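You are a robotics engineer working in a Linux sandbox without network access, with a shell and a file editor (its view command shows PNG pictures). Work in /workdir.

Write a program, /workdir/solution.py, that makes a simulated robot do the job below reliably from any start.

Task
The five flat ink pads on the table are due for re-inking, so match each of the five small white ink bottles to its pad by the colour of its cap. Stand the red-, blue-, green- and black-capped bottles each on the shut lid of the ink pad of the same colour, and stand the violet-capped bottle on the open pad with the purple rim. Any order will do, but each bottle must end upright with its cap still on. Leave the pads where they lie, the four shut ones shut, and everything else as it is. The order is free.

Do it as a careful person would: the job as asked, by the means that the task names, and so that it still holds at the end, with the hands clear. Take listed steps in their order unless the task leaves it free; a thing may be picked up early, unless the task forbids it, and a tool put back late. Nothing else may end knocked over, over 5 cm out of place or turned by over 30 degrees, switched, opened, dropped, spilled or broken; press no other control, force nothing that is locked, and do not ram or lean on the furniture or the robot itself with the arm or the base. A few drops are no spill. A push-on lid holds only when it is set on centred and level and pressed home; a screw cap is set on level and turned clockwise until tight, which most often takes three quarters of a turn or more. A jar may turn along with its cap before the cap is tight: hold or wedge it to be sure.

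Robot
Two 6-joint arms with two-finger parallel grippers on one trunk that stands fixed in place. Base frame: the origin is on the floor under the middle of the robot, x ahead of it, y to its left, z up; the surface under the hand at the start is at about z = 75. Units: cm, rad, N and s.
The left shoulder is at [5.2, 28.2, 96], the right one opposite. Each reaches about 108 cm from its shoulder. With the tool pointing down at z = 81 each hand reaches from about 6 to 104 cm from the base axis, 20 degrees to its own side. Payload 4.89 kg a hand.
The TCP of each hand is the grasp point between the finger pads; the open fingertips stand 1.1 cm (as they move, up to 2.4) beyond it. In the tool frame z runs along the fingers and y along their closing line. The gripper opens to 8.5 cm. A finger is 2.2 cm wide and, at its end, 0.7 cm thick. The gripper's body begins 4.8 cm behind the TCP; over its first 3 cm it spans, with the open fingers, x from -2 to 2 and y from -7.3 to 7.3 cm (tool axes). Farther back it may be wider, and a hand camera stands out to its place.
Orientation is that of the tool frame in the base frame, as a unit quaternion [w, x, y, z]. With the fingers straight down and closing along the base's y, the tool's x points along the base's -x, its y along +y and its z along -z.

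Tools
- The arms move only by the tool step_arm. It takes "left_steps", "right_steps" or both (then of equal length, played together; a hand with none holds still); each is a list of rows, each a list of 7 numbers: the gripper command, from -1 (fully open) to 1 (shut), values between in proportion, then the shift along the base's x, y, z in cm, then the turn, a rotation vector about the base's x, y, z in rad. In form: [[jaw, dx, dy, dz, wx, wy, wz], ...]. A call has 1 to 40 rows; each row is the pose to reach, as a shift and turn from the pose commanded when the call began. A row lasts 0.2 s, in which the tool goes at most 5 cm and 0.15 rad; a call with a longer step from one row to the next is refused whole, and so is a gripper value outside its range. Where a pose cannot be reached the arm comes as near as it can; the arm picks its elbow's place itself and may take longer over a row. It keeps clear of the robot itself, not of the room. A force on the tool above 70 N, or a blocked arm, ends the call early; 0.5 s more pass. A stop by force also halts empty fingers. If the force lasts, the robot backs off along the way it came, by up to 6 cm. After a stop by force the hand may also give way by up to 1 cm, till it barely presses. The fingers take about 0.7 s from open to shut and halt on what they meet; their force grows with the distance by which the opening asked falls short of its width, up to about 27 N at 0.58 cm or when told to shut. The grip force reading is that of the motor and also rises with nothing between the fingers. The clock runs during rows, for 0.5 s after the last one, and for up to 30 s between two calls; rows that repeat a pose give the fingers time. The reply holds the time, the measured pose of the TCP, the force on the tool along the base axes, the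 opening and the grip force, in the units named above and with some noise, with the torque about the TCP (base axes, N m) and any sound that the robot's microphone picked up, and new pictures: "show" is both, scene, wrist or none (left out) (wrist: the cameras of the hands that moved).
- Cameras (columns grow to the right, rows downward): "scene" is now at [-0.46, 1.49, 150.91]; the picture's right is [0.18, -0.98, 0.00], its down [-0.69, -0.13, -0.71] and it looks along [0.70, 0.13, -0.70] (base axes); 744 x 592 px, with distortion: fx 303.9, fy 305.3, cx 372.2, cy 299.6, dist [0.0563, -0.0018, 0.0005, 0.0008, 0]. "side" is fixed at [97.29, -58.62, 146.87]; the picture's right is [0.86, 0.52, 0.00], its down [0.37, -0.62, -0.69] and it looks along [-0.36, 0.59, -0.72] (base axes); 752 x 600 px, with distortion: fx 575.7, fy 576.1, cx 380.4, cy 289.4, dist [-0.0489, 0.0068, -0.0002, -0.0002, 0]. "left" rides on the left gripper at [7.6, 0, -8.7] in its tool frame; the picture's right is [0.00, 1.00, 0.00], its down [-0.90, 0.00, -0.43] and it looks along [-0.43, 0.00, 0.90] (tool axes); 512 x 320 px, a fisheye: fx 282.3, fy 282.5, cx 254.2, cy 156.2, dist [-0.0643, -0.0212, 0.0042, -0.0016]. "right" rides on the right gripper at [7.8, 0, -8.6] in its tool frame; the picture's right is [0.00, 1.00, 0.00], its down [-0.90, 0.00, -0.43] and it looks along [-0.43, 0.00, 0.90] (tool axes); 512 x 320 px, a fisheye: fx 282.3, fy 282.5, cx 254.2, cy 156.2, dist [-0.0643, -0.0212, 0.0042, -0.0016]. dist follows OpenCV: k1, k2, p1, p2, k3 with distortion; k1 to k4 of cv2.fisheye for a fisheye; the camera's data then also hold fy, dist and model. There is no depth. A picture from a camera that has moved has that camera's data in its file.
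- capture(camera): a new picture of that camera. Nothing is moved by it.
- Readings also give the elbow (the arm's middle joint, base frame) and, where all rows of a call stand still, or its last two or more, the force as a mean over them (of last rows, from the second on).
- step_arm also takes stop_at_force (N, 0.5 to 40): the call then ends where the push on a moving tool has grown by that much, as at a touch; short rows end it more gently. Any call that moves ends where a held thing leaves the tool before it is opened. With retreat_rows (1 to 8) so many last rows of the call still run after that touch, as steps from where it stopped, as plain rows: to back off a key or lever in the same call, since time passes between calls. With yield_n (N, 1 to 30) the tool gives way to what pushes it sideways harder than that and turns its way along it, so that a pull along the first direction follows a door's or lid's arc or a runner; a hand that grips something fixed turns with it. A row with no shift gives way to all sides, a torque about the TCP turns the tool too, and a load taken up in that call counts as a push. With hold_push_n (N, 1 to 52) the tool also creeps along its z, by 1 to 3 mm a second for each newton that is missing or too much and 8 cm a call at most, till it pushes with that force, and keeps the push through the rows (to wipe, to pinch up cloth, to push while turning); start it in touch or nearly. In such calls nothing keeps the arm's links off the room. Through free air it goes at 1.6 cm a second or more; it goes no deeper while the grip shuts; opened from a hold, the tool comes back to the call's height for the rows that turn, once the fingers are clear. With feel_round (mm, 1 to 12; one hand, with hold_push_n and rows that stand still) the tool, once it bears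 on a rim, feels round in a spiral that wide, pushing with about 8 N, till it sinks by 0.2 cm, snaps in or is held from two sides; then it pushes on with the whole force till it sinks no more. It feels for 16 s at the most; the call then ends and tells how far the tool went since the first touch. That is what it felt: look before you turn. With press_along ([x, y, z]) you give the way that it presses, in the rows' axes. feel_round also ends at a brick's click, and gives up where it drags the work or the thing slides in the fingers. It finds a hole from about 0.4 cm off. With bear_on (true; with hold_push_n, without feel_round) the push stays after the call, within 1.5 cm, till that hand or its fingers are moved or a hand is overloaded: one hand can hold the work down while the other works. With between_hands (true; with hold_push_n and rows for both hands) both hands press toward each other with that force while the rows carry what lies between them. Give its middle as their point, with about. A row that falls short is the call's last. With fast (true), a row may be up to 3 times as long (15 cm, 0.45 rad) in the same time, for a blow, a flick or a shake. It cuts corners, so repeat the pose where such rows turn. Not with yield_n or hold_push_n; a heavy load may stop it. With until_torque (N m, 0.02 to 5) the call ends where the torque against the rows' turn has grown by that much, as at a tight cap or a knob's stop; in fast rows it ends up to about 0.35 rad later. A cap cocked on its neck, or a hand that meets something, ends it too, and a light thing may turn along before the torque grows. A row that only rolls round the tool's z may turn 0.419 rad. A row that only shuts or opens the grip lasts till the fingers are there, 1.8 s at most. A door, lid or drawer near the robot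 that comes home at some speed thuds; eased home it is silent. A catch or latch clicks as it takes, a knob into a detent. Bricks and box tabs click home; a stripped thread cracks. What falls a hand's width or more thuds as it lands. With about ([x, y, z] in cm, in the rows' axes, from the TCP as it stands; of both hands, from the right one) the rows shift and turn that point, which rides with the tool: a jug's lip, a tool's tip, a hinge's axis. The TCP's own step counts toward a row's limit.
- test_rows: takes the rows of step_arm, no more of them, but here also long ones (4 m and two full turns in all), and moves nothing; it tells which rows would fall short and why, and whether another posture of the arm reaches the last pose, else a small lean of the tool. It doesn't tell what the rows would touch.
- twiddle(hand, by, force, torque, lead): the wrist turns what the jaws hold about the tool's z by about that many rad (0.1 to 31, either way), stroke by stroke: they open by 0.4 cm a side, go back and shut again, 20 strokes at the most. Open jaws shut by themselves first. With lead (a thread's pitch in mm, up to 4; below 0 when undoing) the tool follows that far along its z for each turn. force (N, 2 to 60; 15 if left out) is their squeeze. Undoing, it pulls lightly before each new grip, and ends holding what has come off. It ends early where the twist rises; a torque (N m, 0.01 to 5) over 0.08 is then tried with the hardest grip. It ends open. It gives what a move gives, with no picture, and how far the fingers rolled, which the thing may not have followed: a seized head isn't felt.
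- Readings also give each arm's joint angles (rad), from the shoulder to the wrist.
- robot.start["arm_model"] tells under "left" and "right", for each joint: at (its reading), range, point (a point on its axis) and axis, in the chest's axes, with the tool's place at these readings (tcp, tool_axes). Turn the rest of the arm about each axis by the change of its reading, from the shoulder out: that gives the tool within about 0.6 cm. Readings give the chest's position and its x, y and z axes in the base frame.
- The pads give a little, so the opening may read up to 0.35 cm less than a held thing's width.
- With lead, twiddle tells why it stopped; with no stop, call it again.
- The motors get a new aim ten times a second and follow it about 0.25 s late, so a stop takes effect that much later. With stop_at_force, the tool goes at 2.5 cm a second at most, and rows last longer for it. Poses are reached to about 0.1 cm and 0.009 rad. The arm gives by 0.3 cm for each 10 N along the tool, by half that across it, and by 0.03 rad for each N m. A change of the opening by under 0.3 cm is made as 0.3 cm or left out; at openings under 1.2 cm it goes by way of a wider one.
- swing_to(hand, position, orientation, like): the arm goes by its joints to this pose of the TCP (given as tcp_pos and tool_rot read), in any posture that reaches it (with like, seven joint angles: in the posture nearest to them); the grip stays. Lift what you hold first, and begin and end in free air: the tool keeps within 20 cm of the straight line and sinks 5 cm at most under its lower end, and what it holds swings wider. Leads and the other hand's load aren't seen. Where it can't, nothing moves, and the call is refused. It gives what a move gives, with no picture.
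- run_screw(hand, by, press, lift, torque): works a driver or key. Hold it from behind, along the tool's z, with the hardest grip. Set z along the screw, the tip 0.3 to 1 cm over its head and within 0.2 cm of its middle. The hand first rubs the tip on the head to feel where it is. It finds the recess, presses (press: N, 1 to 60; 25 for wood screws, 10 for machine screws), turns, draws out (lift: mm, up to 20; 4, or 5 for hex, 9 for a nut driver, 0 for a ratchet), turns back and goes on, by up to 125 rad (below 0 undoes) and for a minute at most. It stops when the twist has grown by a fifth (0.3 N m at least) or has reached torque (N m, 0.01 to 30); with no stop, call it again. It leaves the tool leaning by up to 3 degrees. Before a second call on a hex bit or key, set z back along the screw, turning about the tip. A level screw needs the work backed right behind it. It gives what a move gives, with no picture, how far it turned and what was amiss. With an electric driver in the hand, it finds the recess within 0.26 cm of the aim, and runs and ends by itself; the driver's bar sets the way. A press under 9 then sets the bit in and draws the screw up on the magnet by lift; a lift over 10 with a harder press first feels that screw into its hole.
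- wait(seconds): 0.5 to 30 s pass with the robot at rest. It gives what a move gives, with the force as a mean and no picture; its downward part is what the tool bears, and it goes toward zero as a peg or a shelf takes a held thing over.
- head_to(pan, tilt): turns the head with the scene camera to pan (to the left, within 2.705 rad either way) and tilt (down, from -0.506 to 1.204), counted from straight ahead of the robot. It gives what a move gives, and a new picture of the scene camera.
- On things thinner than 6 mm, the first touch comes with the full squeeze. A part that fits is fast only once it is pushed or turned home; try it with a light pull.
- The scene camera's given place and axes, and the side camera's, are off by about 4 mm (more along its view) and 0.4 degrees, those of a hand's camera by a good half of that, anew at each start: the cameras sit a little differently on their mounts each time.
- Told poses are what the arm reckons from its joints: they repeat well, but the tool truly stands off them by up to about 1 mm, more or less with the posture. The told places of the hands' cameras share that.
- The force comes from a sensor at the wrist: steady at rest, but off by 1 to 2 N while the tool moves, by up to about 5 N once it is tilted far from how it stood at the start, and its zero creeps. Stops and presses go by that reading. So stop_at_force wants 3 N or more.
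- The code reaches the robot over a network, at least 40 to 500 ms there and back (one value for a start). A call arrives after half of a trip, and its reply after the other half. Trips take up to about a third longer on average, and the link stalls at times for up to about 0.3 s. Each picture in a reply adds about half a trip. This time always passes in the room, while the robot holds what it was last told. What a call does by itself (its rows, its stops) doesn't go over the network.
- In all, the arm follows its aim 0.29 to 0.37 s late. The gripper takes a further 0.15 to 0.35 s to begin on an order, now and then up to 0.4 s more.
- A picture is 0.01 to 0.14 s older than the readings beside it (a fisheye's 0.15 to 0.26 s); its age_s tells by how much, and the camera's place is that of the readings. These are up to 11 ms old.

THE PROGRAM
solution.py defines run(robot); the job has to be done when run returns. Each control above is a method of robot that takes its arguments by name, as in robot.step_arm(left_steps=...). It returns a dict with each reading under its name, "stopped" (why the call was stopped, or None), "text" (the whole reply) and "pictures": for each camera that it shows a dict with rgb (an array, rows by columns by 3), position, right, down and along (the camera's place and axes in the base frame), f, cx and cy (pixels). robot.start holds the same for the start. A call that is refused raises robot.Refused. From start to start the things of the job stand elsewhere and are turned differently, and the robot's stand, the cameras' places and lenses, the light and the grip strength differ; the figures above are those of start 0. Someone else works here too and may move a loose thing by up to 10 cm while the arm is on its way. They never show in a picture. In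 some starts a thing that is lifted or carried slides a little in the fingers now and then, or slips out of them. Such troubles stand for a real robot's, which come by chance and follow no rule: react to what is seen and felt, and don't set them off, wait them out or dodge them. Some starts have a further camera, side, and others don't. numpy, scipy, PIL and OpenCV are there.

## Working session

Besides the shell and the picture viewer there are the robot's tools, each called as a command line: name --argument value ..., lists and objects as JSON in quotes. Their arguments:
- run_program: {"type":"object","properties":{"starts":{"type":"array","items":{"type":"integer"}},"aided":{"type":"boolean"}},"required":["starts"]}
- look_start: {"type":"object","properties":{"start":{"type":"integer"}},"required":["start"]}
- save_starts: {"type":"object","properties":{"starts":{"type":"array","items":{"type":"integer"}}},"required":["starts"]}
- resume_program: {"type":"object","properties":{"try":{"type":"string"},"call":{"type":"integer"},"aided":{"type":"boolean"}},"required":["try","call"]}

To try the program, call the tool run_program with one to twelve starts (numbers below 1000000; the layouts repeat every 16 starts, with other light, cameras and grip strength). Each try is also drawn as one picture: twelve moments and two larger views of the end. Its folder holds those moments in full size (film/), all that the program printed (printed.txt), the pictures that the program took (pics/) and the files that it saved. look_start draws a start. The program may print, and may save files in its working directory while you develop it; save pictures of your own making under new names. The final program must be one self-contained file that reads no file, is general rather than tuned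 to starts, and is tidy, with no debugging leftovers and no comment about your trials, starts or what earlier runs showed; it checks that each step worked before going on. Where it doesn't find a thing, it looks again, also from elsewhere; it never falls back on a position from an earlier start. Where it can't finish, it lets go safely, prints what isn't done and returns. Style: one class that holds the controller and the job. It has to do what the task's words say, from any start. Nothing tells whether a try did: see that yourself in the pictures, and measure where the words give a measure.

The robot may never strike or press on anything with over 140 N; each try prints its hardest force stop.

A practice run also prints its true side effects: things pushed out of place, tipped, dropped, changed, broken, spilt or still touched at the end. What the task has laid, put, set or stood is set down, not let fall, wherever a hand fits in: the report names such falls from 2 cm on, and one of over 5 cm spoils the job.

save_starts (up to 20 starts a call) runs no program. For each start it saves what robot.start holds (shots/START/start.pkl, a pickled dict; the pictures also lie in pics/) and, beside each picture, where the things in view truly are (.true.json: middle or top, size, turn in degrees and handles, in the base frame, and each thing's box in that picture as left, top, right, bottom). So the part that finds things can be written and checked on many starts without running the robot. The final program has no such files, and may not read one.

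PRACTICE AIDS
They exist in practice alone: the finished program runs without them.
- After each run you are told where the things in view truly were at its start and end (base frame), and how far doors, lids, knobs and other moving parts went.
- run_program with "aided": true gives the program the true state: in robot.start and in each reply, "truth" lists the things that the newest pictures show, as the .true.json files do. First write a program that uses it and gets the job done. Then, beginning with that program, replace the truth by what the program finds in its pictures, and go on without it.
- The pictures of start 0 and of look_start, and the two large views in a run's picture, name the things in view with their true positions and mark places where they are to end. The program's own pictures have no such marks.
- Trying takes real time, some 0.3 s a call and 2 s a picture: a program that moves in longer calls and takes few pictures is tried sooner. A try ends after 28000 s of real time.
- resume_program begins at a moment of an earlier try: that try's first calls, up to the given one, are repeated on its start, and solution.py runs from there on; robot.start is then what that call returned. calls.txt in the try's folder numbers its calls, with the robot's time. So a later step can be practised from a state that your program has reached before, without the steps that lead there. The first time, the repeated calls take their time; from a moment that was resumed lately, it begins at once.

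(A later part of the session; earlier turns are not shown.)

View /workdir/v/wr0.png

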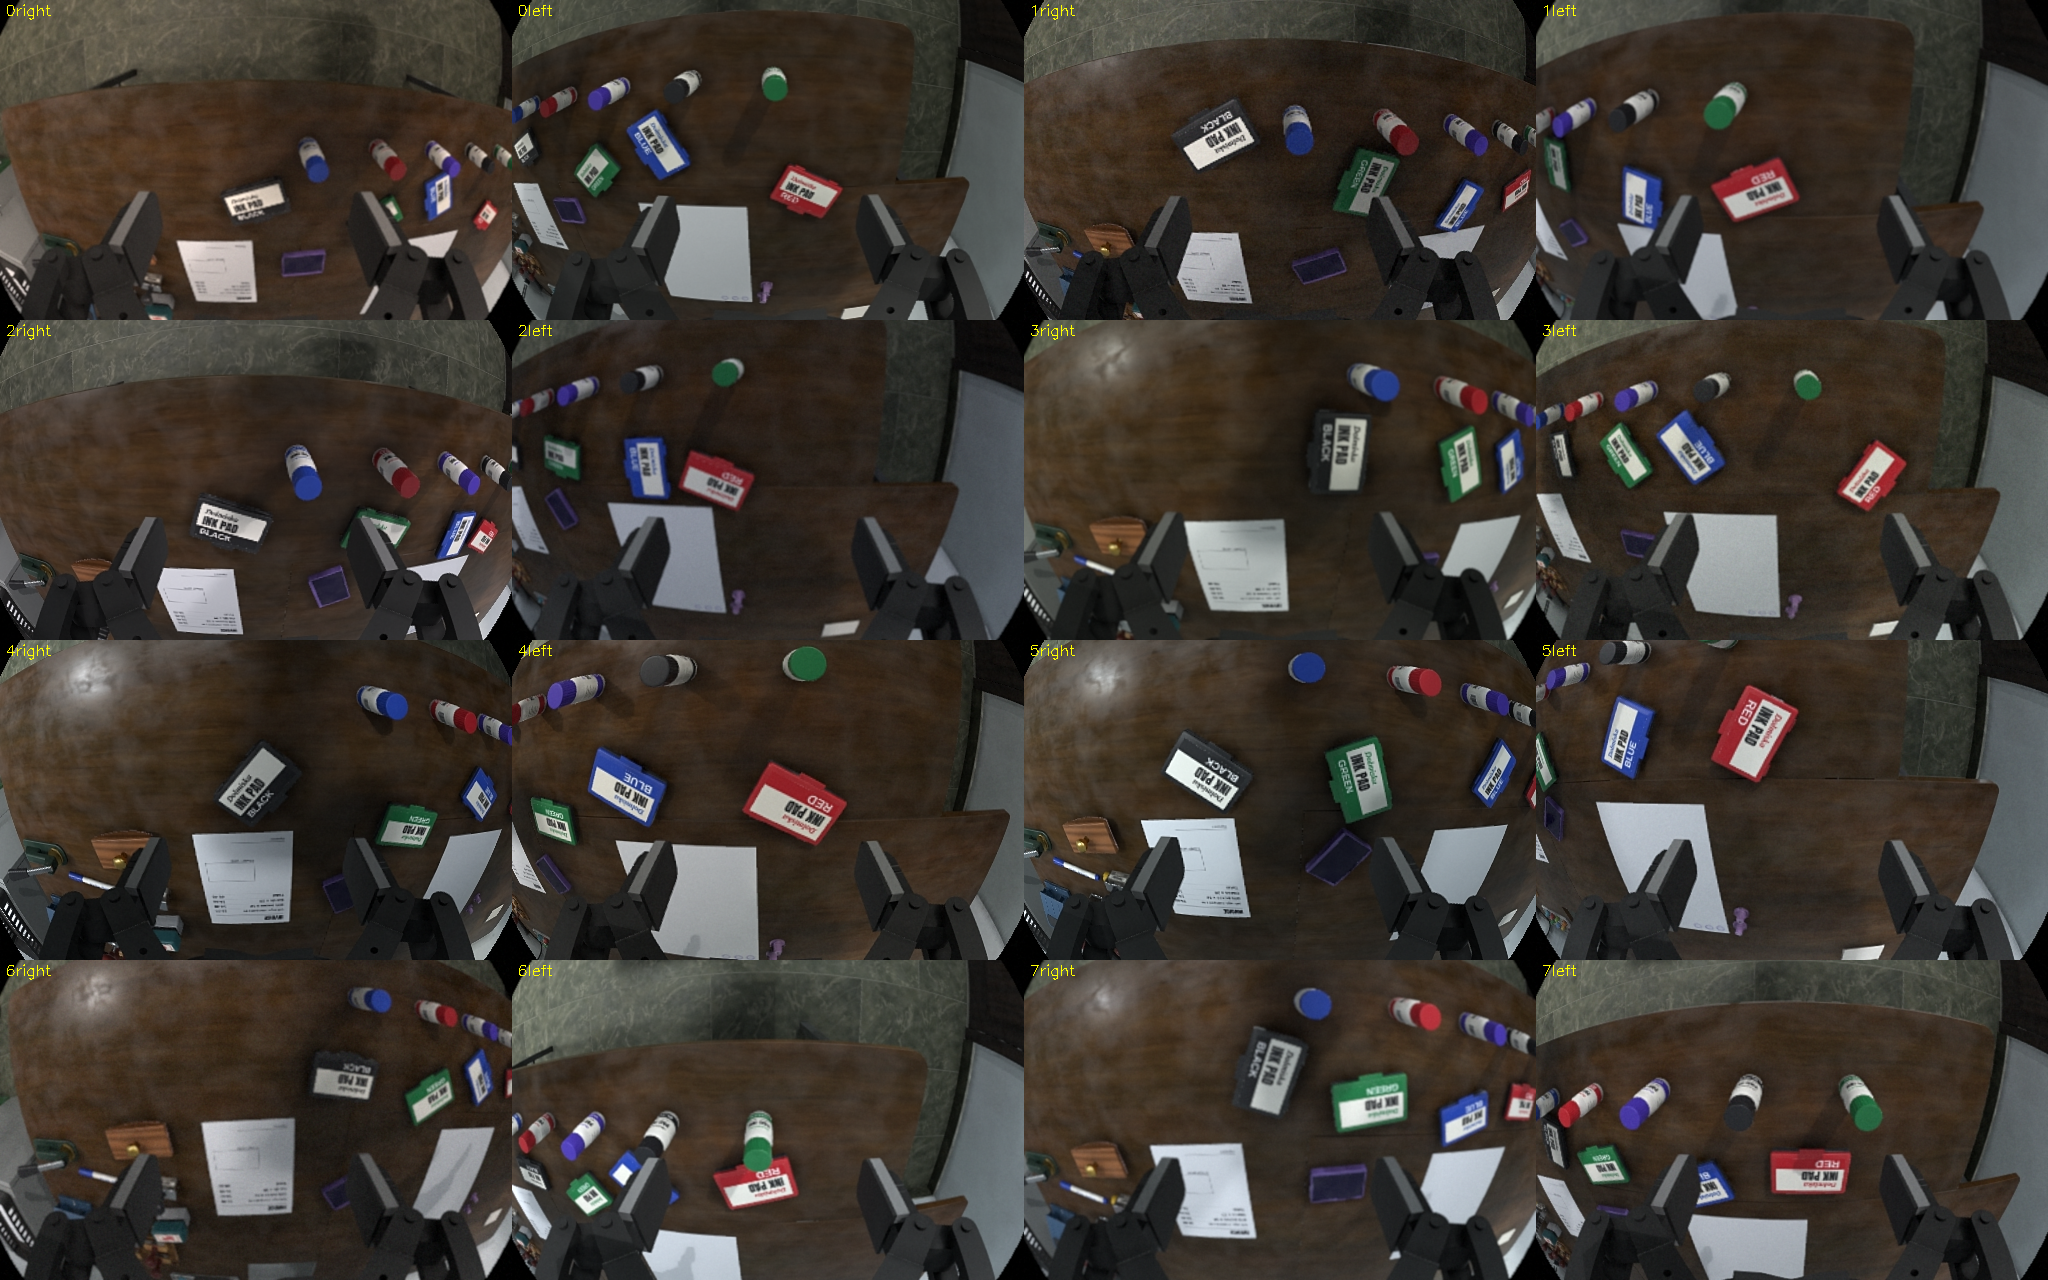

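View /workdir/v/wr1.png

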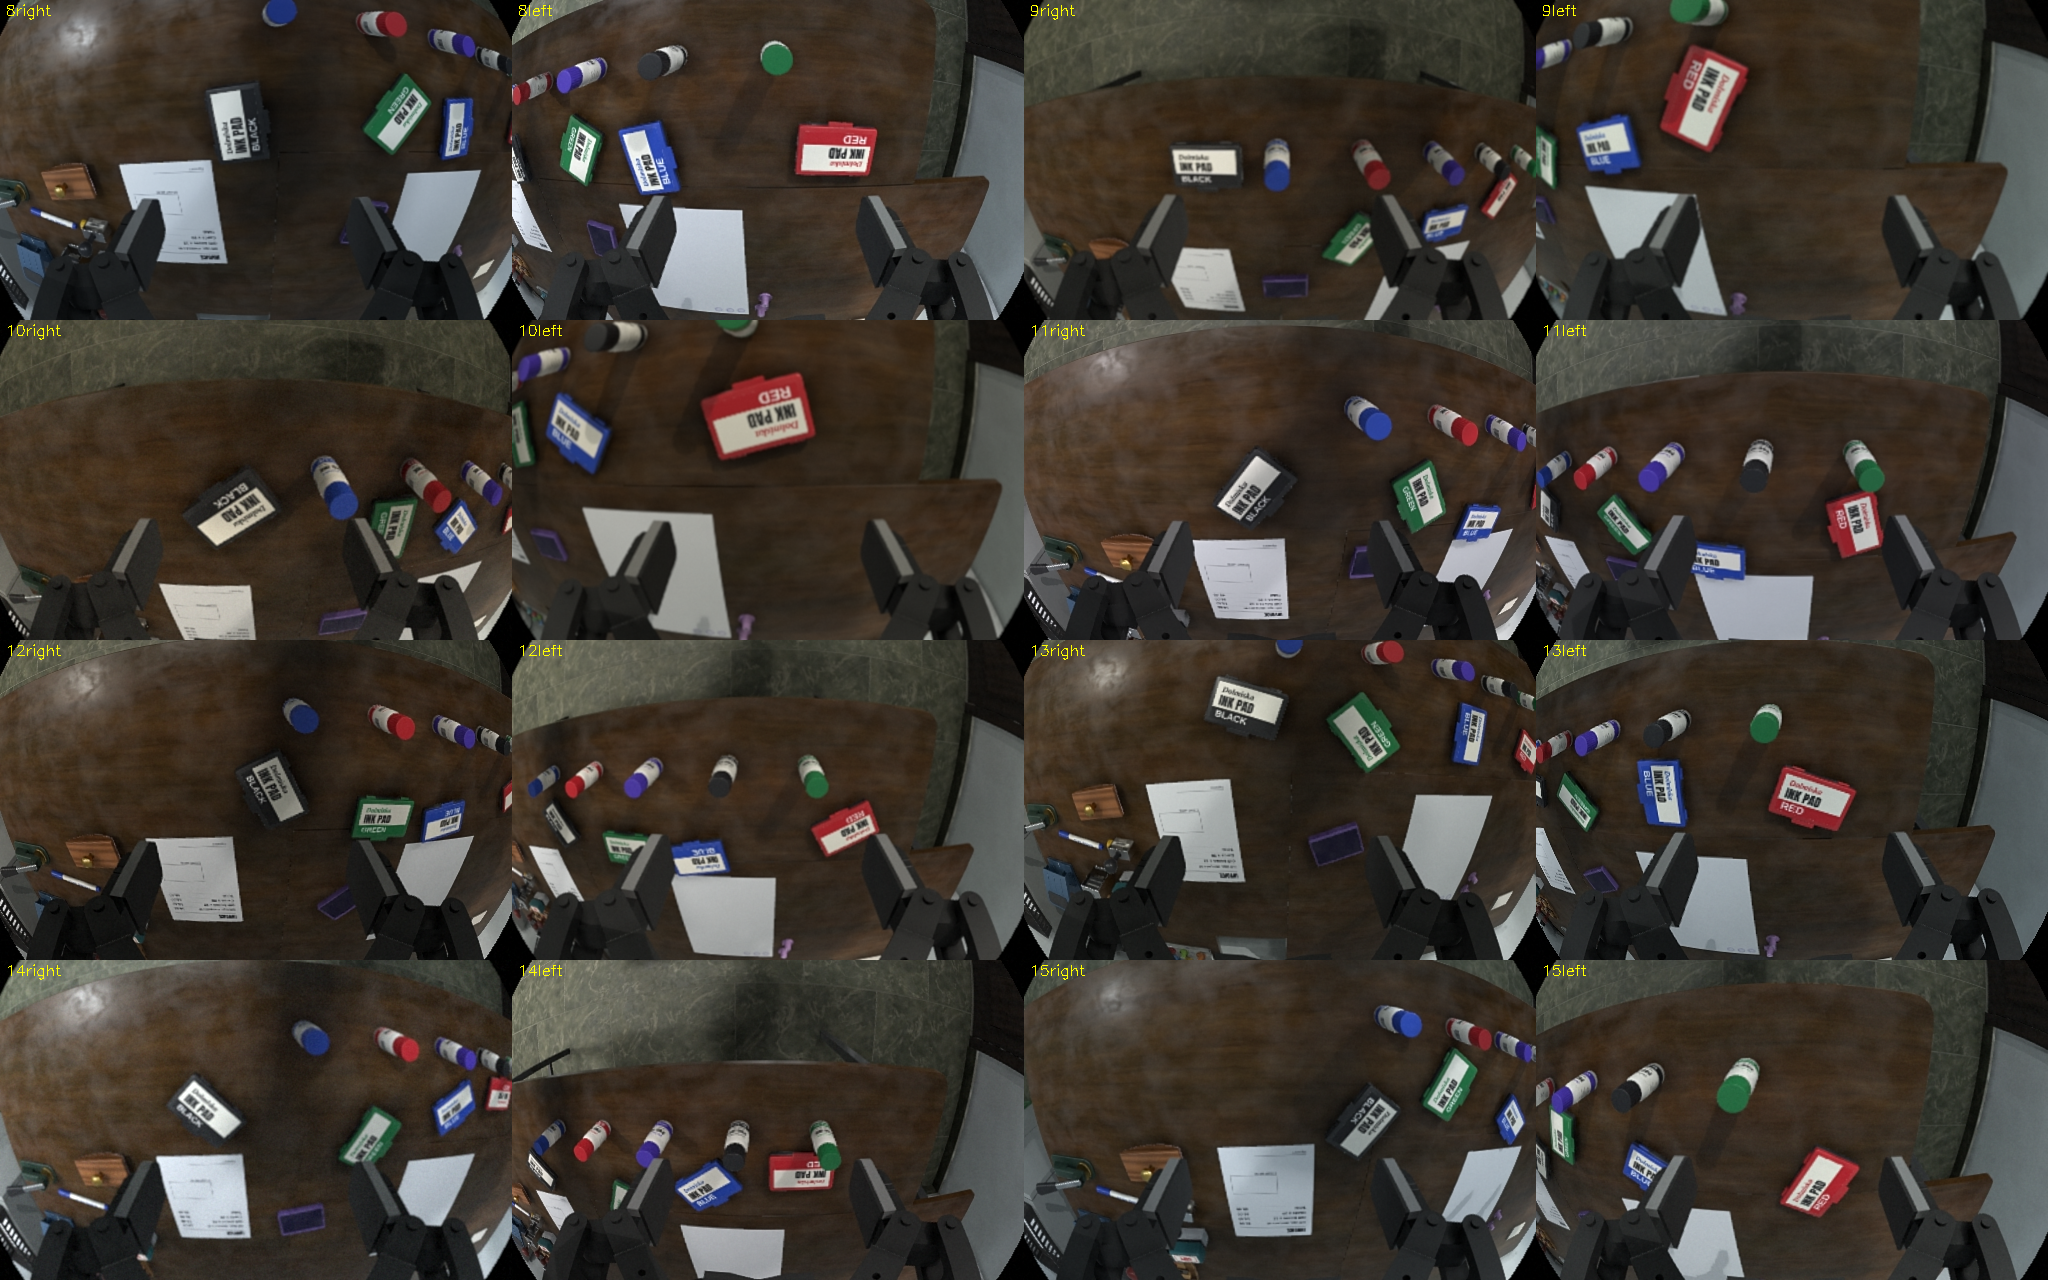

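View /workdir/v/sc0.png

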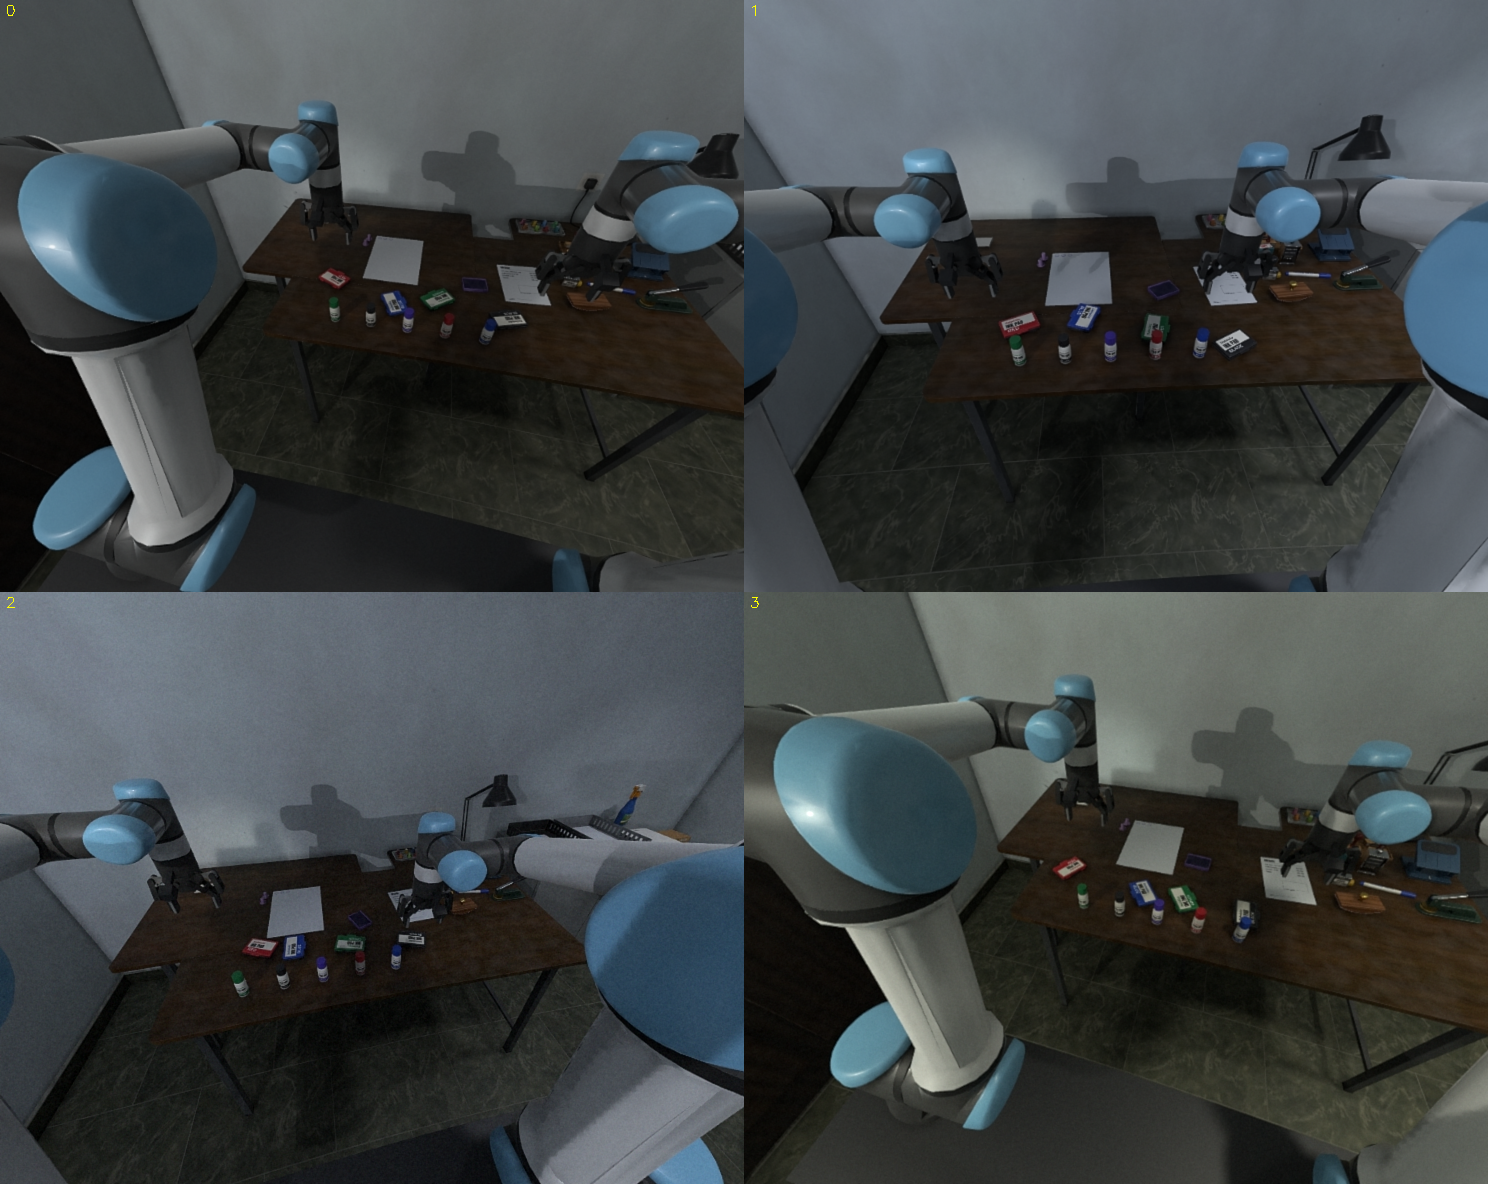

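```bash
cd /workdir; cat > solution.py <<'E'
import numpy as np, pickle
from scipy.spatial.transform import Rotation as Rot
def orient(heading, lean, top):
    z=np.array([np.sin(lean)*np.cos(heading),np.sin(lean)*np.sin(heading),-np.cos(lean)])
    y=np.array([-np.sin(heading),np.cos(heading),0.])*(-1 if top else 1)
    return np.column_stack([np.cross(y,z),y,z])
class C:
    def __init__(s,robot):
        s.r=robot; s.last=robot.start
        s.p={h:np.array(s.last[h+'_tcp_pos'],float) for h in('left','right')}
        s.R={h:Rot.from_quat(np.roll(s.last[h+'_tool_rot'],-1)).as_matrix() for h in('left','right')}
        s.jaw={'left':-1,'right':-1}
    def move(s,h,p,R=None,jaw=None,speed=3,**k):
        R=s.R[h] if R is None else R
        if jaw is not None: s.jaw[h]=jaw
        d=np.array(p)-s.p[h]; w=Rot.from_matrix(R@s.R[h].T).as_rotvec()
        n=int(max(np.linalg.norm(d)/speed,np.linalg.norm(w)/0.12))+1
        rows=[[s.jaw[h],*(d*t),*(w*t)] for t in np.arange(1,n+1)/n]
        rows=[[float(v) for v in r] for r in rows+rows[-1:]]
        s.last=s.r.step_arm(**{h+'_steps':rows},**k)
        s.p[h]=np.array(p,float); s.R[h]=R
        print('MOVE',h,np.round(p,2),k); print(s.last['text'])
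        return s.last
def run(robot):
    c=C(robot)
    T=robot.start['truth']; print(T if not isinstance(T,list) else T[:3])
    c.move('left',[35,55,108])
    r=robot.head_to(pan=0,tilt=0.8); print(r.keys(), r['text'])
    c.move('right',[62,-22,98],orient(0.2,0,False),show='wrist')
    c.move('right',[62,-22,90],orient(0.2,0.5,False),show='wrist')
    r=robot.capture(camera='side'); print(r.keys(), r['text'])
    c.move('right',[62,-22,98],orient(0.2,0,False))
    c.move('right',[62,-22,98],orient(1.8,0,False))
    robot.capture(camera='side')
    c.move('right',[62,-22,98],orient(-0.1,0,True),show='wrist')
    print(robot.test_rows(right_steps=[[-1,50,0,0,0,0,0]]))
    R=orient(-0.1,0.5,True)
    b=np.array([65,-22,79.3])
    c.move('right',b-12*R[:,2],R,show='wrist')
    c.move('right',b-6*R[:,2],R,show='wrist')
    c.move('right',b,R,show='wrist',stop_at_force=4)
    robot.capture(camera='side')
    c.move('right',b,R,jaw=1,show='wrist')
    c.move('right',b+[0,0,4],R,show='wrist')
    robot.capture(camera='side')
    c.move('right',b+[0,0,12],R,show='wrist')
    c.move('right',[75.1,7.6,91],orient(0.2,0.5,True),show='wrist')
    c.move('right',[75.1,7.6,83],show='wrist')
    c.move('right',[75.1,7.6,80.5],speed=0.25,stop_at_force=3,show='wrist')
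    c.p['right']=np.array(c.last['right_tcp_pos'])
    c.move('right',c.p['right'],jaw=-0.4,show='wrist')
    c.move('right',c.p['right']-12*c.R['right'][:,2],show='both')
E
```

```text
(no output)
```

run_program --starts '[0]' --aided true

```text
start 0: the program ran to its end; ended at 40 s after 23 calls; force stops 0; side effects: none; picture: runs/002_start0/film.png
truly, at the start (base frame, cm): roll-on pad ink middle [65.0, -10.0, 79.2], turned -90.0 degrees; hinged ink pad middle [83.7, 31.6, 75.6], turned 63.0 degrees; roll-on pad ink middle [65.0, -22.0, 79.2], turned -90.0 degrees; hinged ink pad middle [75.1, 7.6, 75.6], turned 27.0 degrees; roll-on pad ink middle [65.0, 26.0, 79.2], turned -90.0 degrees; hinged ink pad middle [79.9, -7.0, 75.6], turned 128.0 degrees; roll-on pad ink middle [65.0, 14.0, 79.2], turned -90.0 degrees; hinged ink pad middle [74.8, -29.9, 75.6], turned 108.0 degrees; roll-on pad ink middle [65.0, 2.0, 79.2], turned -90.0 degrees; stamp pad middle [90.6, -20.2, 75.7], turned -86.0 degrees; ink bottle cap middle [65.0, 26.0, 82.5], turned -90.0 degrees; ink bottle cap middle [65.0, 14.0, 82.5], turned -90.0 degrees; ink bottle cap middle [65.0, -22.0, 82.5], turned -90.0 degrees; ink bottle cap middle [65.0, -10.0, 82.5], turned -90.0 degrees; ink bottle cap middle [65.0, 2.0, 82.5], turned -90.0 degrees; red ink pad lid middle [83.8, 31.6, 76.4], turned to -0.0 degrees (shut 0.0, open 125.0)
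truly, at the end (base frame, cm): roll-on pad ink middle [65.0, -10.0, 79.2], turned -90.0 degrees; hinged ink pad middle [83.7, 31.6, 75.6], turned 63.0 degrees; roll-on pad ink middle [75.2, 7.5, 80.9], turned -72.0 degrees; hinged ink pad middle [75.1, 7.6, 75.6], turned 27.0 degrees; roll-on pad ink middle [65.0, 26.0, 79.2], turned -90.0 degrees; hinged ink pad middle [79.9, -7.0, 75.6], turned 128.0 degrees; roll-on pad ink middle [65.0, 14.0, 79.2], turned -90.0 degrees; hinged ink pad middle [74.8, -29.9, 75.6], turned 108.0 degrees; roll-on pad ink middle [65.0, 2.0, 79.2], turned -90.0 degrees; stamp pad middle [90.6, -20.2, 75.7], turned -86.0 degrees; ink bottle cap middle [75.2, 7.5, 84.1], turned -72.0 degrees; ink bottle cap middle [65.0, 2.0, 82.5], turned -90.0 degrees; ink bottle cap middle [65.0, 14.0, 82.5], turned -90.0 degrees; blue ink pad lid middle [75.1, 7.5, 76.4], turned to -0.0 degrees (shut 0.0, open 125.0); ink bottle cap middle [65.0, -10.0, 82.5], turned -90.0 degrees; ink bottle cap middle [65.0, 26.0, 82.5], turned -90.0 degrees
truly, parts that move: red ink pad lid turns from 0 (shut) to 125 (open) degrees: -0 at the start, -0 to -0 on the way, -0 at the end; black ink pad lid turns from 0 (shut) to 125 (open) degrees: -0 at the start, -0 to -0 on the way, -0 at the end; green ink pad lid turns from 0 (shut) to 125 (open) degrees: -0 at the start, -0 to -0 on the way, -0 at the end; blue ink pad lid turns from 0 (shut) to 125 (open) degrees: -0 at the start, -0 to -0 on the way, -0 at the end
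98, 1.599, 1.571, -0.855]
left_elbow: [-6.8, 26.21, 133.3]
right_tcp_pos: [75.13, 7.64, 80.93]
right_tool_rot: [-0.023, 0.964, 0.096, 0.247]
right_contact_force: [-1.6, 1.5, 1.0]
right_torque: [-0.16, -0.26, -0.11]
right_grip_width: 2.97
right_grip_force: 26.8
right_joint angles: [0.508, 0.92, 0.0, 1.318, 2.717, 1.719, -2.871]
right_elbow: [35.18, -25.01, 121.82]
right joints allow a turn about the tool's z of: [5.934, -0.175]
chest position: [-0.0, 0.02, 95.99]
chest axes: [[1.0, 0.0, 0.0], [0.0, 1.0, 0.0], [0.0, 0.0, 1.0]]
head pan, tilt: [0.0, 0.799]
stopped in row 12 (right hand): the force on the tool changed by as much as was asked; the commanded pose now lies on the row's line, as far along as the tool got
MOVE right [75.13  7.64 80.93] {'show': 'wrist'}
time_s: 38.4
left_tcp_pos: [35.01, 54.99, 107.97]
left_tool_rot: [0.0, -0.001, 1.0, 0.0]
left_contact_force: [0.2, -0.5, -0.3]
left_mean force: [0.2, -0.32, -0.35]
left_torque: [0.07, 0.02, 0.01]
left_grip_width: 8.51
left_grip_force: 0.1
left_joint angles: [-0.855, -0.499, 0.0, 2.098, 1.599, 1.571, -0.855]
left_elbow: [-6.8, 26.21, 133.3]
right_tcp_pos: [75.13, 7.64, 80.93]
right_tool_rot: [-0.023, 0.964, 0.096, 0.247]
right_contact_force: [-1.7, 1.3, 0.6]
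right_mean force: [-1.7, 1.39, 0.7]
right_torque: [-0.16, -0.21, -0.1]
right_grip_width: 5.91
right_grip_force: 0.1
right_joint angles: [0.508, 0.92, 0.0, 1.318, 2.717, 1.719, -2.871]
right_elbow: [35.18, -25.01, 121.82]
right joints allow a turn about the tool's z of: [5.934, -0.175]
chest position: [-0.0, 0.02, 95.99]
chest axes: [[1.0, 0.0, 0.0], [0.0, 1.0, 0.0], [0.0, 0.0, 1.0]]
head pan, tilt: [0.0, 0.799]
MOVE right [69.49  6.5  91.46] {'show': 'both'}
time_s: 40.4
left_tcp_pos: [35.01, 54.99, 107.97]
left_tool_rot: [0.0, -0.001, 1.0, 0.0]
left_contact_force: [0.3, -0.2, -0.4]
left_torque: [0.03, 0.04, 0.0]
left_grip_width: 8.51
left_grip_force: 0.1
left_joint angles: [-0.855, -0.499, 0.0, 2.098, 1.599, 1.571, -0.855]
left_elbow: [-6.8, 26.21, 133.3]
right_tcp_pos: [69.49, 6.49, 91.44]
right_tool_rot: [-0.023, 0.964, 0.096, 0.247]
right_contact_force: [-1.0, 1.7, 0.1]
right_torque: [-0.2, -0.17, -0.14]
right_grip_width: 5.91
right_grip_force: 0.1
right_joint angles: [0.532, 0.672, 0.0, 1.468, 2.616, 1.731, -2.848]
right_elbow: [28.49, -27.99, 129.22]
right joints allow a turn about the tool's z of: [5.76, -0.175]
chest position: [-0.0, 0.02, 95.99]
chest axes: [[1.0, 0.0, 0.0], [0.0, 1.0, 0.0], [0.0, 0.0, 1.0]]
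head pan, tilt: [0.0, 0.799]
```

```bash
cd /workdir; R=runs/002_start0; ls $R $R/pics; cat $R/calls.txt | cut -c1-150; head -c 1500 $R/printed.txt; grep -v -E '^(left_|chest|head)' $R/printed.txt | grep -v elbow | tail -n +2 | cut -c1-700 | head -150
```

```text
runs/002_start0:
calls.txt
film
film.png
pics
printed.txt
solution.py

runs/002_start0/pics:
000_left.json
000_left.png
000_right.json
000_right.png
000_scene.json
000_scene.png
000_side.json
000_side.png
002_scene.json
002_scene.png
003_right.json
003_right.png
004_right.json
004_right.png
005_side.json
005_side.png
009_side.json
009_side.png
010_right.json
010_right.png
013_right.json
013_right.png
014_right.json
014_right.png
015_right.json
015_right.png
017_side.json
017_side.png
018_right.json
018_right.png
019_right.json
019_right.png
020_side.json
020_side.png
021_right.json
021_right.png
022_right.json
022_right.png
024_right.json
024_right.png
025_right.json
025_right.png
026_right.json
026_right.png
028_right.json
028_right.png
028_scene.json
028_scene.png
1 3.9 s step_arm
2 5.1 s head_to
3 7.0 s step_arm
4 8.9 s step_arm
5 9.0 s capture
6 10.9 s step_arm
7 14.6 s step_arm
8 14.7 s capture
9 17.8 s step_arm
10 17.9 s test_rows
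11 19.8 s step_arm
12 21.1 s step_arm
13 24.4 s step_arm
14 24.5 s capture
15 26.4 s step_arm
16 27.7 s step_arm
17 27.8 s capture
18 29.3 s step_arm
19 32.4 s step_arm
20 33.9 s step_arm
21 36.9 s step_arm
22 38.4 s step_arm
23 40.4 s step_arm
[{'name': 'roll-on pad ink', 'centre': [65.0, -10.0, 79.2], 'size': [3.0, 2.9, 8.4], 'yaw': -90.0, 'tilt': 0, 'foot_top_z': [75.0, 83.4]}, {'name': 'hinged ink pad', 'centre': [83.7, 31.6, 75.6], 'size': [10.4, 6.8, 1.1], 'yaw': 63.0, 'tilt': 0, 'foot_top_z': [75.0, 76.1]}, {'name': 'roll-on pad ink', 'centre': [65.0, -22.0, 79.2], 'size': [3.0, 2.9, 8.4], 'yaw': -90.0, 'tilt': 0, 'foot_top_z': [75.0, 83.4]}]
MOVE left [ 35  55 108] {}
time_s: 3.9
left_tcp_pos: [35.0, 55.0, 107.97]
left_tool_rot: [0.0, 0.0, 1.0, -0.001]
left_contact_force: [0.1, -0.5, 0.0]
left_torque: [0.06, 0.02, -0.01]
left_grip_width: 8.51
left_grip_force: 0.0
left_joint angles: [-0.857, -0.499, 0.0, 2.098, 1.599, 1.571, -0.857]
left_elbow: [-6.8, 26.21, 133.3]
right_tcp_pos: [55.09, -30.1, 106.13]
right_tool_rot: [0.001, -0.001, 1.0, 0.0]
right_contact_force: [0.2, -0.2, 0.2]
right_torque: [0.03, 0.05, 0.0]
right_grip_width: 8.51
right_grip_force: 0.0
right_joint angles: [-0.031, 0.007, 0.0, 1.773, 1.784, 1.571, -0.033]
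right_elbow: [6.29, -41.32, 138.5]
left joints allow a turn about the tool's z of: [2.094, -3.84]
chest position: [-0.0, 0.02, 95.99]
chest axes: [[1.0, 0.0, 0.0], [0.0, 1.0, 0.0], [0.0, 0.0, 1.0]]
head pan, tilt: [0.182, 0.775]
dict_keys(['stopped', 'text', 'time_s', 'left_tcp_pos', 'left_tool_rot', 'left_contact_force', 'left_torque', 'left_grip_width', 'left_grip_force', 'left_joint angles', 'left_elbow', 'right_tcp_pos', 'right_tool_rot', 'right_contact_force', 'right_torque', 'right_MOVE left [ 35  55 108] {}
time_s: 3.9
right_tcp_pos: [55.09, -30.1, 106.13]
right_tool_rot: [0.001, -0.001, 1.0, 0.0]
right_contact_force: [0.2, -0.2, 0.2]
right_torque: [0.03, 0.05, 0.0]
right_grip_width: 8.51
right_grip_force: 0.0
right_joint angles: [-0.031, 0.007, 0.0, 1.773, 1.784, 1.571, -0.033]
left joints allow a turn about the tool's z of: [2.094, -3.84]
right_tcp_pos: [55.09, -30.11, 106.13]
right_tool_rot: [0.001, -0.001, 1.0, 0.0]
right_contact_force: [-0.1, -0.4, 0.4]
right_torque: [0.05, 0.0, 0.0]
right_grip_width: 8.51
right_grip_force: 0.2
right_joint angles: [-0.031, 0.007, 0.0, 1.773, 1.784, 1.571, -0.033]
MOVE right [ 62 -22  98] {'show': 'wrist'}
time_s: 7.0
right_tcp_pos: [62.01, -21.98, 98.08]
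right_tool_rot: [-0.002, -0.097, 0.995, -0.001]
right_contact_force: [0.0, -0.8, 0.5]
right_torque: [0.09, -0.01, 0.0]
right_grip_width: 8.51
right_grip_force: 0.0
right_joint angles: [0.117, 0.278, 0.0, 1.674, 1.948, 1.574, -0.079]
right joints allow a turn about the tool's z of: [3.142, -2.967]
MOVE right [ 62 -22  90] {'show': 'wrist'}
time_s: 8.9
right_tcp_pos: [62.0, -22.05, 90.02]
right_tool_rot: [0.247, -0.098, 0.964, 0.024]
right_contact_force: [-1.3, 2.1, 0.9]
right_torque: [-0.25, -0.15, -0.16]
right_grip_width: 8.51
right_grip_force: 0.1
right_joint angles: [0.094, 0.293, 0.0, 2.155, 2.948, 1.522, -0.096]
right joints allow a turn about the tool's z of: [3.142, -2.967]
dict_keys(['stopped', 'text', 'taken', 'truth', 'pictures']) taken
MOVE right [ 62 -22  98] {}
time_s: 10.9
right_tcp_pos: [61.99, -22.0, 97.97]
right_tool_rot: [0.001, -0.1, 0.995, -0.001]
right_contact_force: [0.2, -0.3, 0.6]
right_torque: [0.05, 0.03, -0.01]
right_grip_width: 8.51
right_grip_force: 0.0
right_joint angles: [0.117, 0.276, 0.0, 1.681, 1.958, 1.573, -0.084]
right joints allow a turn about the tool's z of: [3.142, -2.967]
MOVE right [ 62 -22  98] {}
time_s: 14.6
right_tcp_pos: [62.0, -21.99, 97.95]
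right_tool_rot: [0.0, 0.784, -0.621, 0.001]
right_contact_force: [-0.2, 0.4, -0.2]
right_torque: [-0.05, -0.02, 0.0]
right_grip_width: 8.51
right_grip_force: 0.1
right_joint angles: [0.115, 0.276, 0.0, 1.681, 1.958, 1.571, -1.686]
right joints allow a turn about the tool's z of: [4.712, -1.222]
MOVE right [ 62 -22  98] {'show': 'wrist'}
time_s: 17.8
right_tcp_pos: [62.0, -22.0, 97.96]
right_tool_rot: [0.001, 0.999, -0.051, 0.0]
right_contact_force: [0.3, 0.2, 0.7]
right_torque: [-0.04, 0.04, 0.0]
right_grip_width: 8.51
right_grip_force: 0.0
right_joint angles: [0.117, 0.276, 0.0, 1.679, 1.957, 1.573, -2.923]
right joints allow a turn about the tool's z of: [5.934, 0.0]
{'stopped': None, 'text': 'right hand would fall short: row 1 (row 1: joint 3 at its end (1 is at the shoulder); short by 19.8 cm and 0.0 rad; no clear posture reaches the last pose from here)', 'right hand would fall short': 'row 1 (row 1: joint 3 at its end (1 is at the shoulder); short by 19.8 cm and 0.0 rad; no clear posture reaches the last pose from here)', 'truth': [{'name': 'roll-on pad ink', 'centre': [65.0, -10.0, 79.2], 'size': [3.0, 2.9, 8.4], 'yaw': -90.0, 'tilt': 0, 'foot_top_z': [75.0, 83.4]}, {'name': 'hinged ink pad', 'centre': [83.7, 31.6, 75.6], 'size': [10.4, 6.8, 1.1], 'yaw': 63.0, 'tilt': 0, 'foot_top_z': [75.0, 76.1]}, {'name': 'roll-on pad ink', 'centre': [65.0, -22.0
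MOVE right [ 59.28 -21.43  89.83] {'show': 'wrist'}
time_s: 19.8
right_tcp_pos: [59.32, -21.41, 89.82]
right_tool_rot: [0.012, 0.967, -0.05, 0.248]
right_contact_force: [-1.5, 1.9, 0.3]
right_torque: [-0.22, -0.22, -0.12]
right_grip_width: 8.51
right_grip_force: 0.1
right_joint angles: [0.192, 0.278, 0.0, 2.185, 2.946, 1.71, -2.882]
right joints allow a turn about the tool's z of: [5.934, -0.175]
MOVE right [ 62.14 -21.71  84.57] {'show': 'wrist'}
time_s: 21.1
right_tcp_pos: [62.14, -21.74, 84.55]
right_tool_rot: [0.013, 0.968, -0.05, 0.248]
right_contact_force: [-1.1, 1.7, 0.6]
right_torque: [-0.2, -0.14, -0.09]
right_grip_width: 8.51
right_grip_force: 0.1
right_joint angles: [0.175, 0.442, 0.0, 2.147, 3.072, 1.702, -2.897]
right joints allow a turn about the tool's z of: [5.934, 0.0]
MOVE right [ 65.  -22.   79.3] {'show': 'wrist', 'stop_at_force': 4}
time_s: 24.4
right_tcp_pos: [65.01, -21.99, 79.28]
right_tool_rot: [0.012, 0.968, -0.05, 0.248]
right_contact_force: [-1.1, 1.7, 0.4]
right_torque: [-0.19, -0.16, -0.09]
right_grip_width: 8.51
right_grip_force: 0.1
right_joint angles: [0.159, 0.602, 0.0, 2.082, 3.171, 1.695, -2.909]
right joints allow a turn about the tool's z of: [5.934, 0.0]
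MOVE right [ 65.  -22.   79.3] {'show': 'wrist'}
time_s: 26.4
right_tcp_pos: [65.0, -21.98, 79.29]
right_tool_rot: [0.013, 0.968, -0.05, 0.248]
right_contact_force: [-1.1, 1.8, 0.5]
right_mean force: [-1.17, 1.75, 0.4]
right_torque: [-0.2, -0.19, -0.08]
right_grip_width: 2.97
right_grip_force: 26.8
right_joint angles: [0.159, 0.602, 0.0, 2.084, 3.171, 1.695, -2.909]
right joints allow a turn about the tool's z of: [5.934, 0.0]
MOVE right [ 65.  -22.   83.3] {'show': 'wrist'}
time_s: 27.7
right_tcp_pos: [64.97, -21.99, 83.27]
right_tool_rot: [0.012, 0.968, -0.05, 0.248]
right_contact_force: [-0.7, 1.3, -0.7]
right_torque: [-0.14, -0.14, -0.07]
right_grip_width: 2.97
right_grip_force: 26.6
right_joint angles: [0.159, 0.508, 0.0, 2.079, 3.074, 1.695, -2.909]
right joints allow a turn about the tool's z of: [5.934, 0.0]
MOVE right [ 65.  -22.   91.3] {'show': 'wrist'}
time_s: 29.3
right_tcp_pos: [64.97, -21.98, 91.26]
right_tool_rot: [0.012, 0.968, -0.05, 0.248]
right_contact_force: [-1.0, 1.4, -0.5]
right_torque: [-0.16, -0.17, -0.09]
right_grip_width: 2.97
right_grip_force: 27.1
right_joint angles: [0.159, 0.34, 0.0, 2.037, 2.862, 1.695, -2.909]
right joints allow a turn about the tool's z of: [5.934, 0.0]
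MOVE right [75.1  7.6 91. ] {'show': 'wrist'}
time_s: 32.4
right_tcp_pos: [75.07, 7.59, 90.97]
right_tool_rot: [-0.023, 0.964, 0.097, 0.246]
right_contact_force: [-1.4, 1.0, -0.4]
right_torque: [-0.1, -0.22, -0.07]
right_grip_width: 2.97
right_grip_force: 27.0
right_joint angles: [0.506, 0.784, 0.0, 1.279, 2.541, 1.719, -2.871]
right joints allow a turn about the tool's z of: [5.934, -0.175]
MOVE right [75.1  7.6 83. ] {'show': 'wrist'}
time_s: 33.9
right_tcp_pos: [75.07, 7.6, 83.04]
right_tool_rot: [-0.023, 0.964, 0.096, 0.247]
right_contact_force: [-1.6, 1.3, 0.0]
right_torque: [-0.16, -0.21, -0.1]
right_grip_width: 2.97
right_grip_force: 26.9
right_joint angles: [0.508, 0.887, 0.0, 1.316, 2.683, 1.719, -2.871]
right joints allow a turn about the tool's z of: [5.934, -0.175]
```

```bash
cd /workdir; cat > mont.py <<'E'
import cv2, numpy as np, sys, os
def mont(files,out,cols=3,size=(512,320)):
    ims=[]
    for f in files:
        im=cv2.imread(f) if isinstance(f,str) else f
        im=cv2.resize(im,size,interpolation=cv2.INTER_AREA if im.shape[1]>size[0] else cv2.INTER_CUBIC)
        if isinstance(f,str): cv2.putText(im,'/'.join(f.split('/')[-3::2]),(3,12),0,0.4,(0,255,255))
        ims.append(im)
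    while len(ims)%cols: ims.append(np.zeros_like(ims[0]))
    cv2.imwrite(out,np.vstack([np.hstack(ims[i:i+cols]) for i in range(0,len(ims),cols)]))
if __name__=='__main__':
    mont(sys.argv[3:],sys.argv[1],int(sys.argv[2]))
E
R=runs/002_start0/pics; python3 mont.py v/a.png 3 $R/0{03,04,10,13,14,15,18,19,21,22,24,25,26,28}_right.png; python3 -c "
from mont import *
R='runs/002_start0/pics/'
mont([cv2.imread(R+f'{n}_side.png')[100:500,100:560] for n in ('005','009','017','020')],'v/b.png',2,(690,600))"
```

```text
(no output)
```

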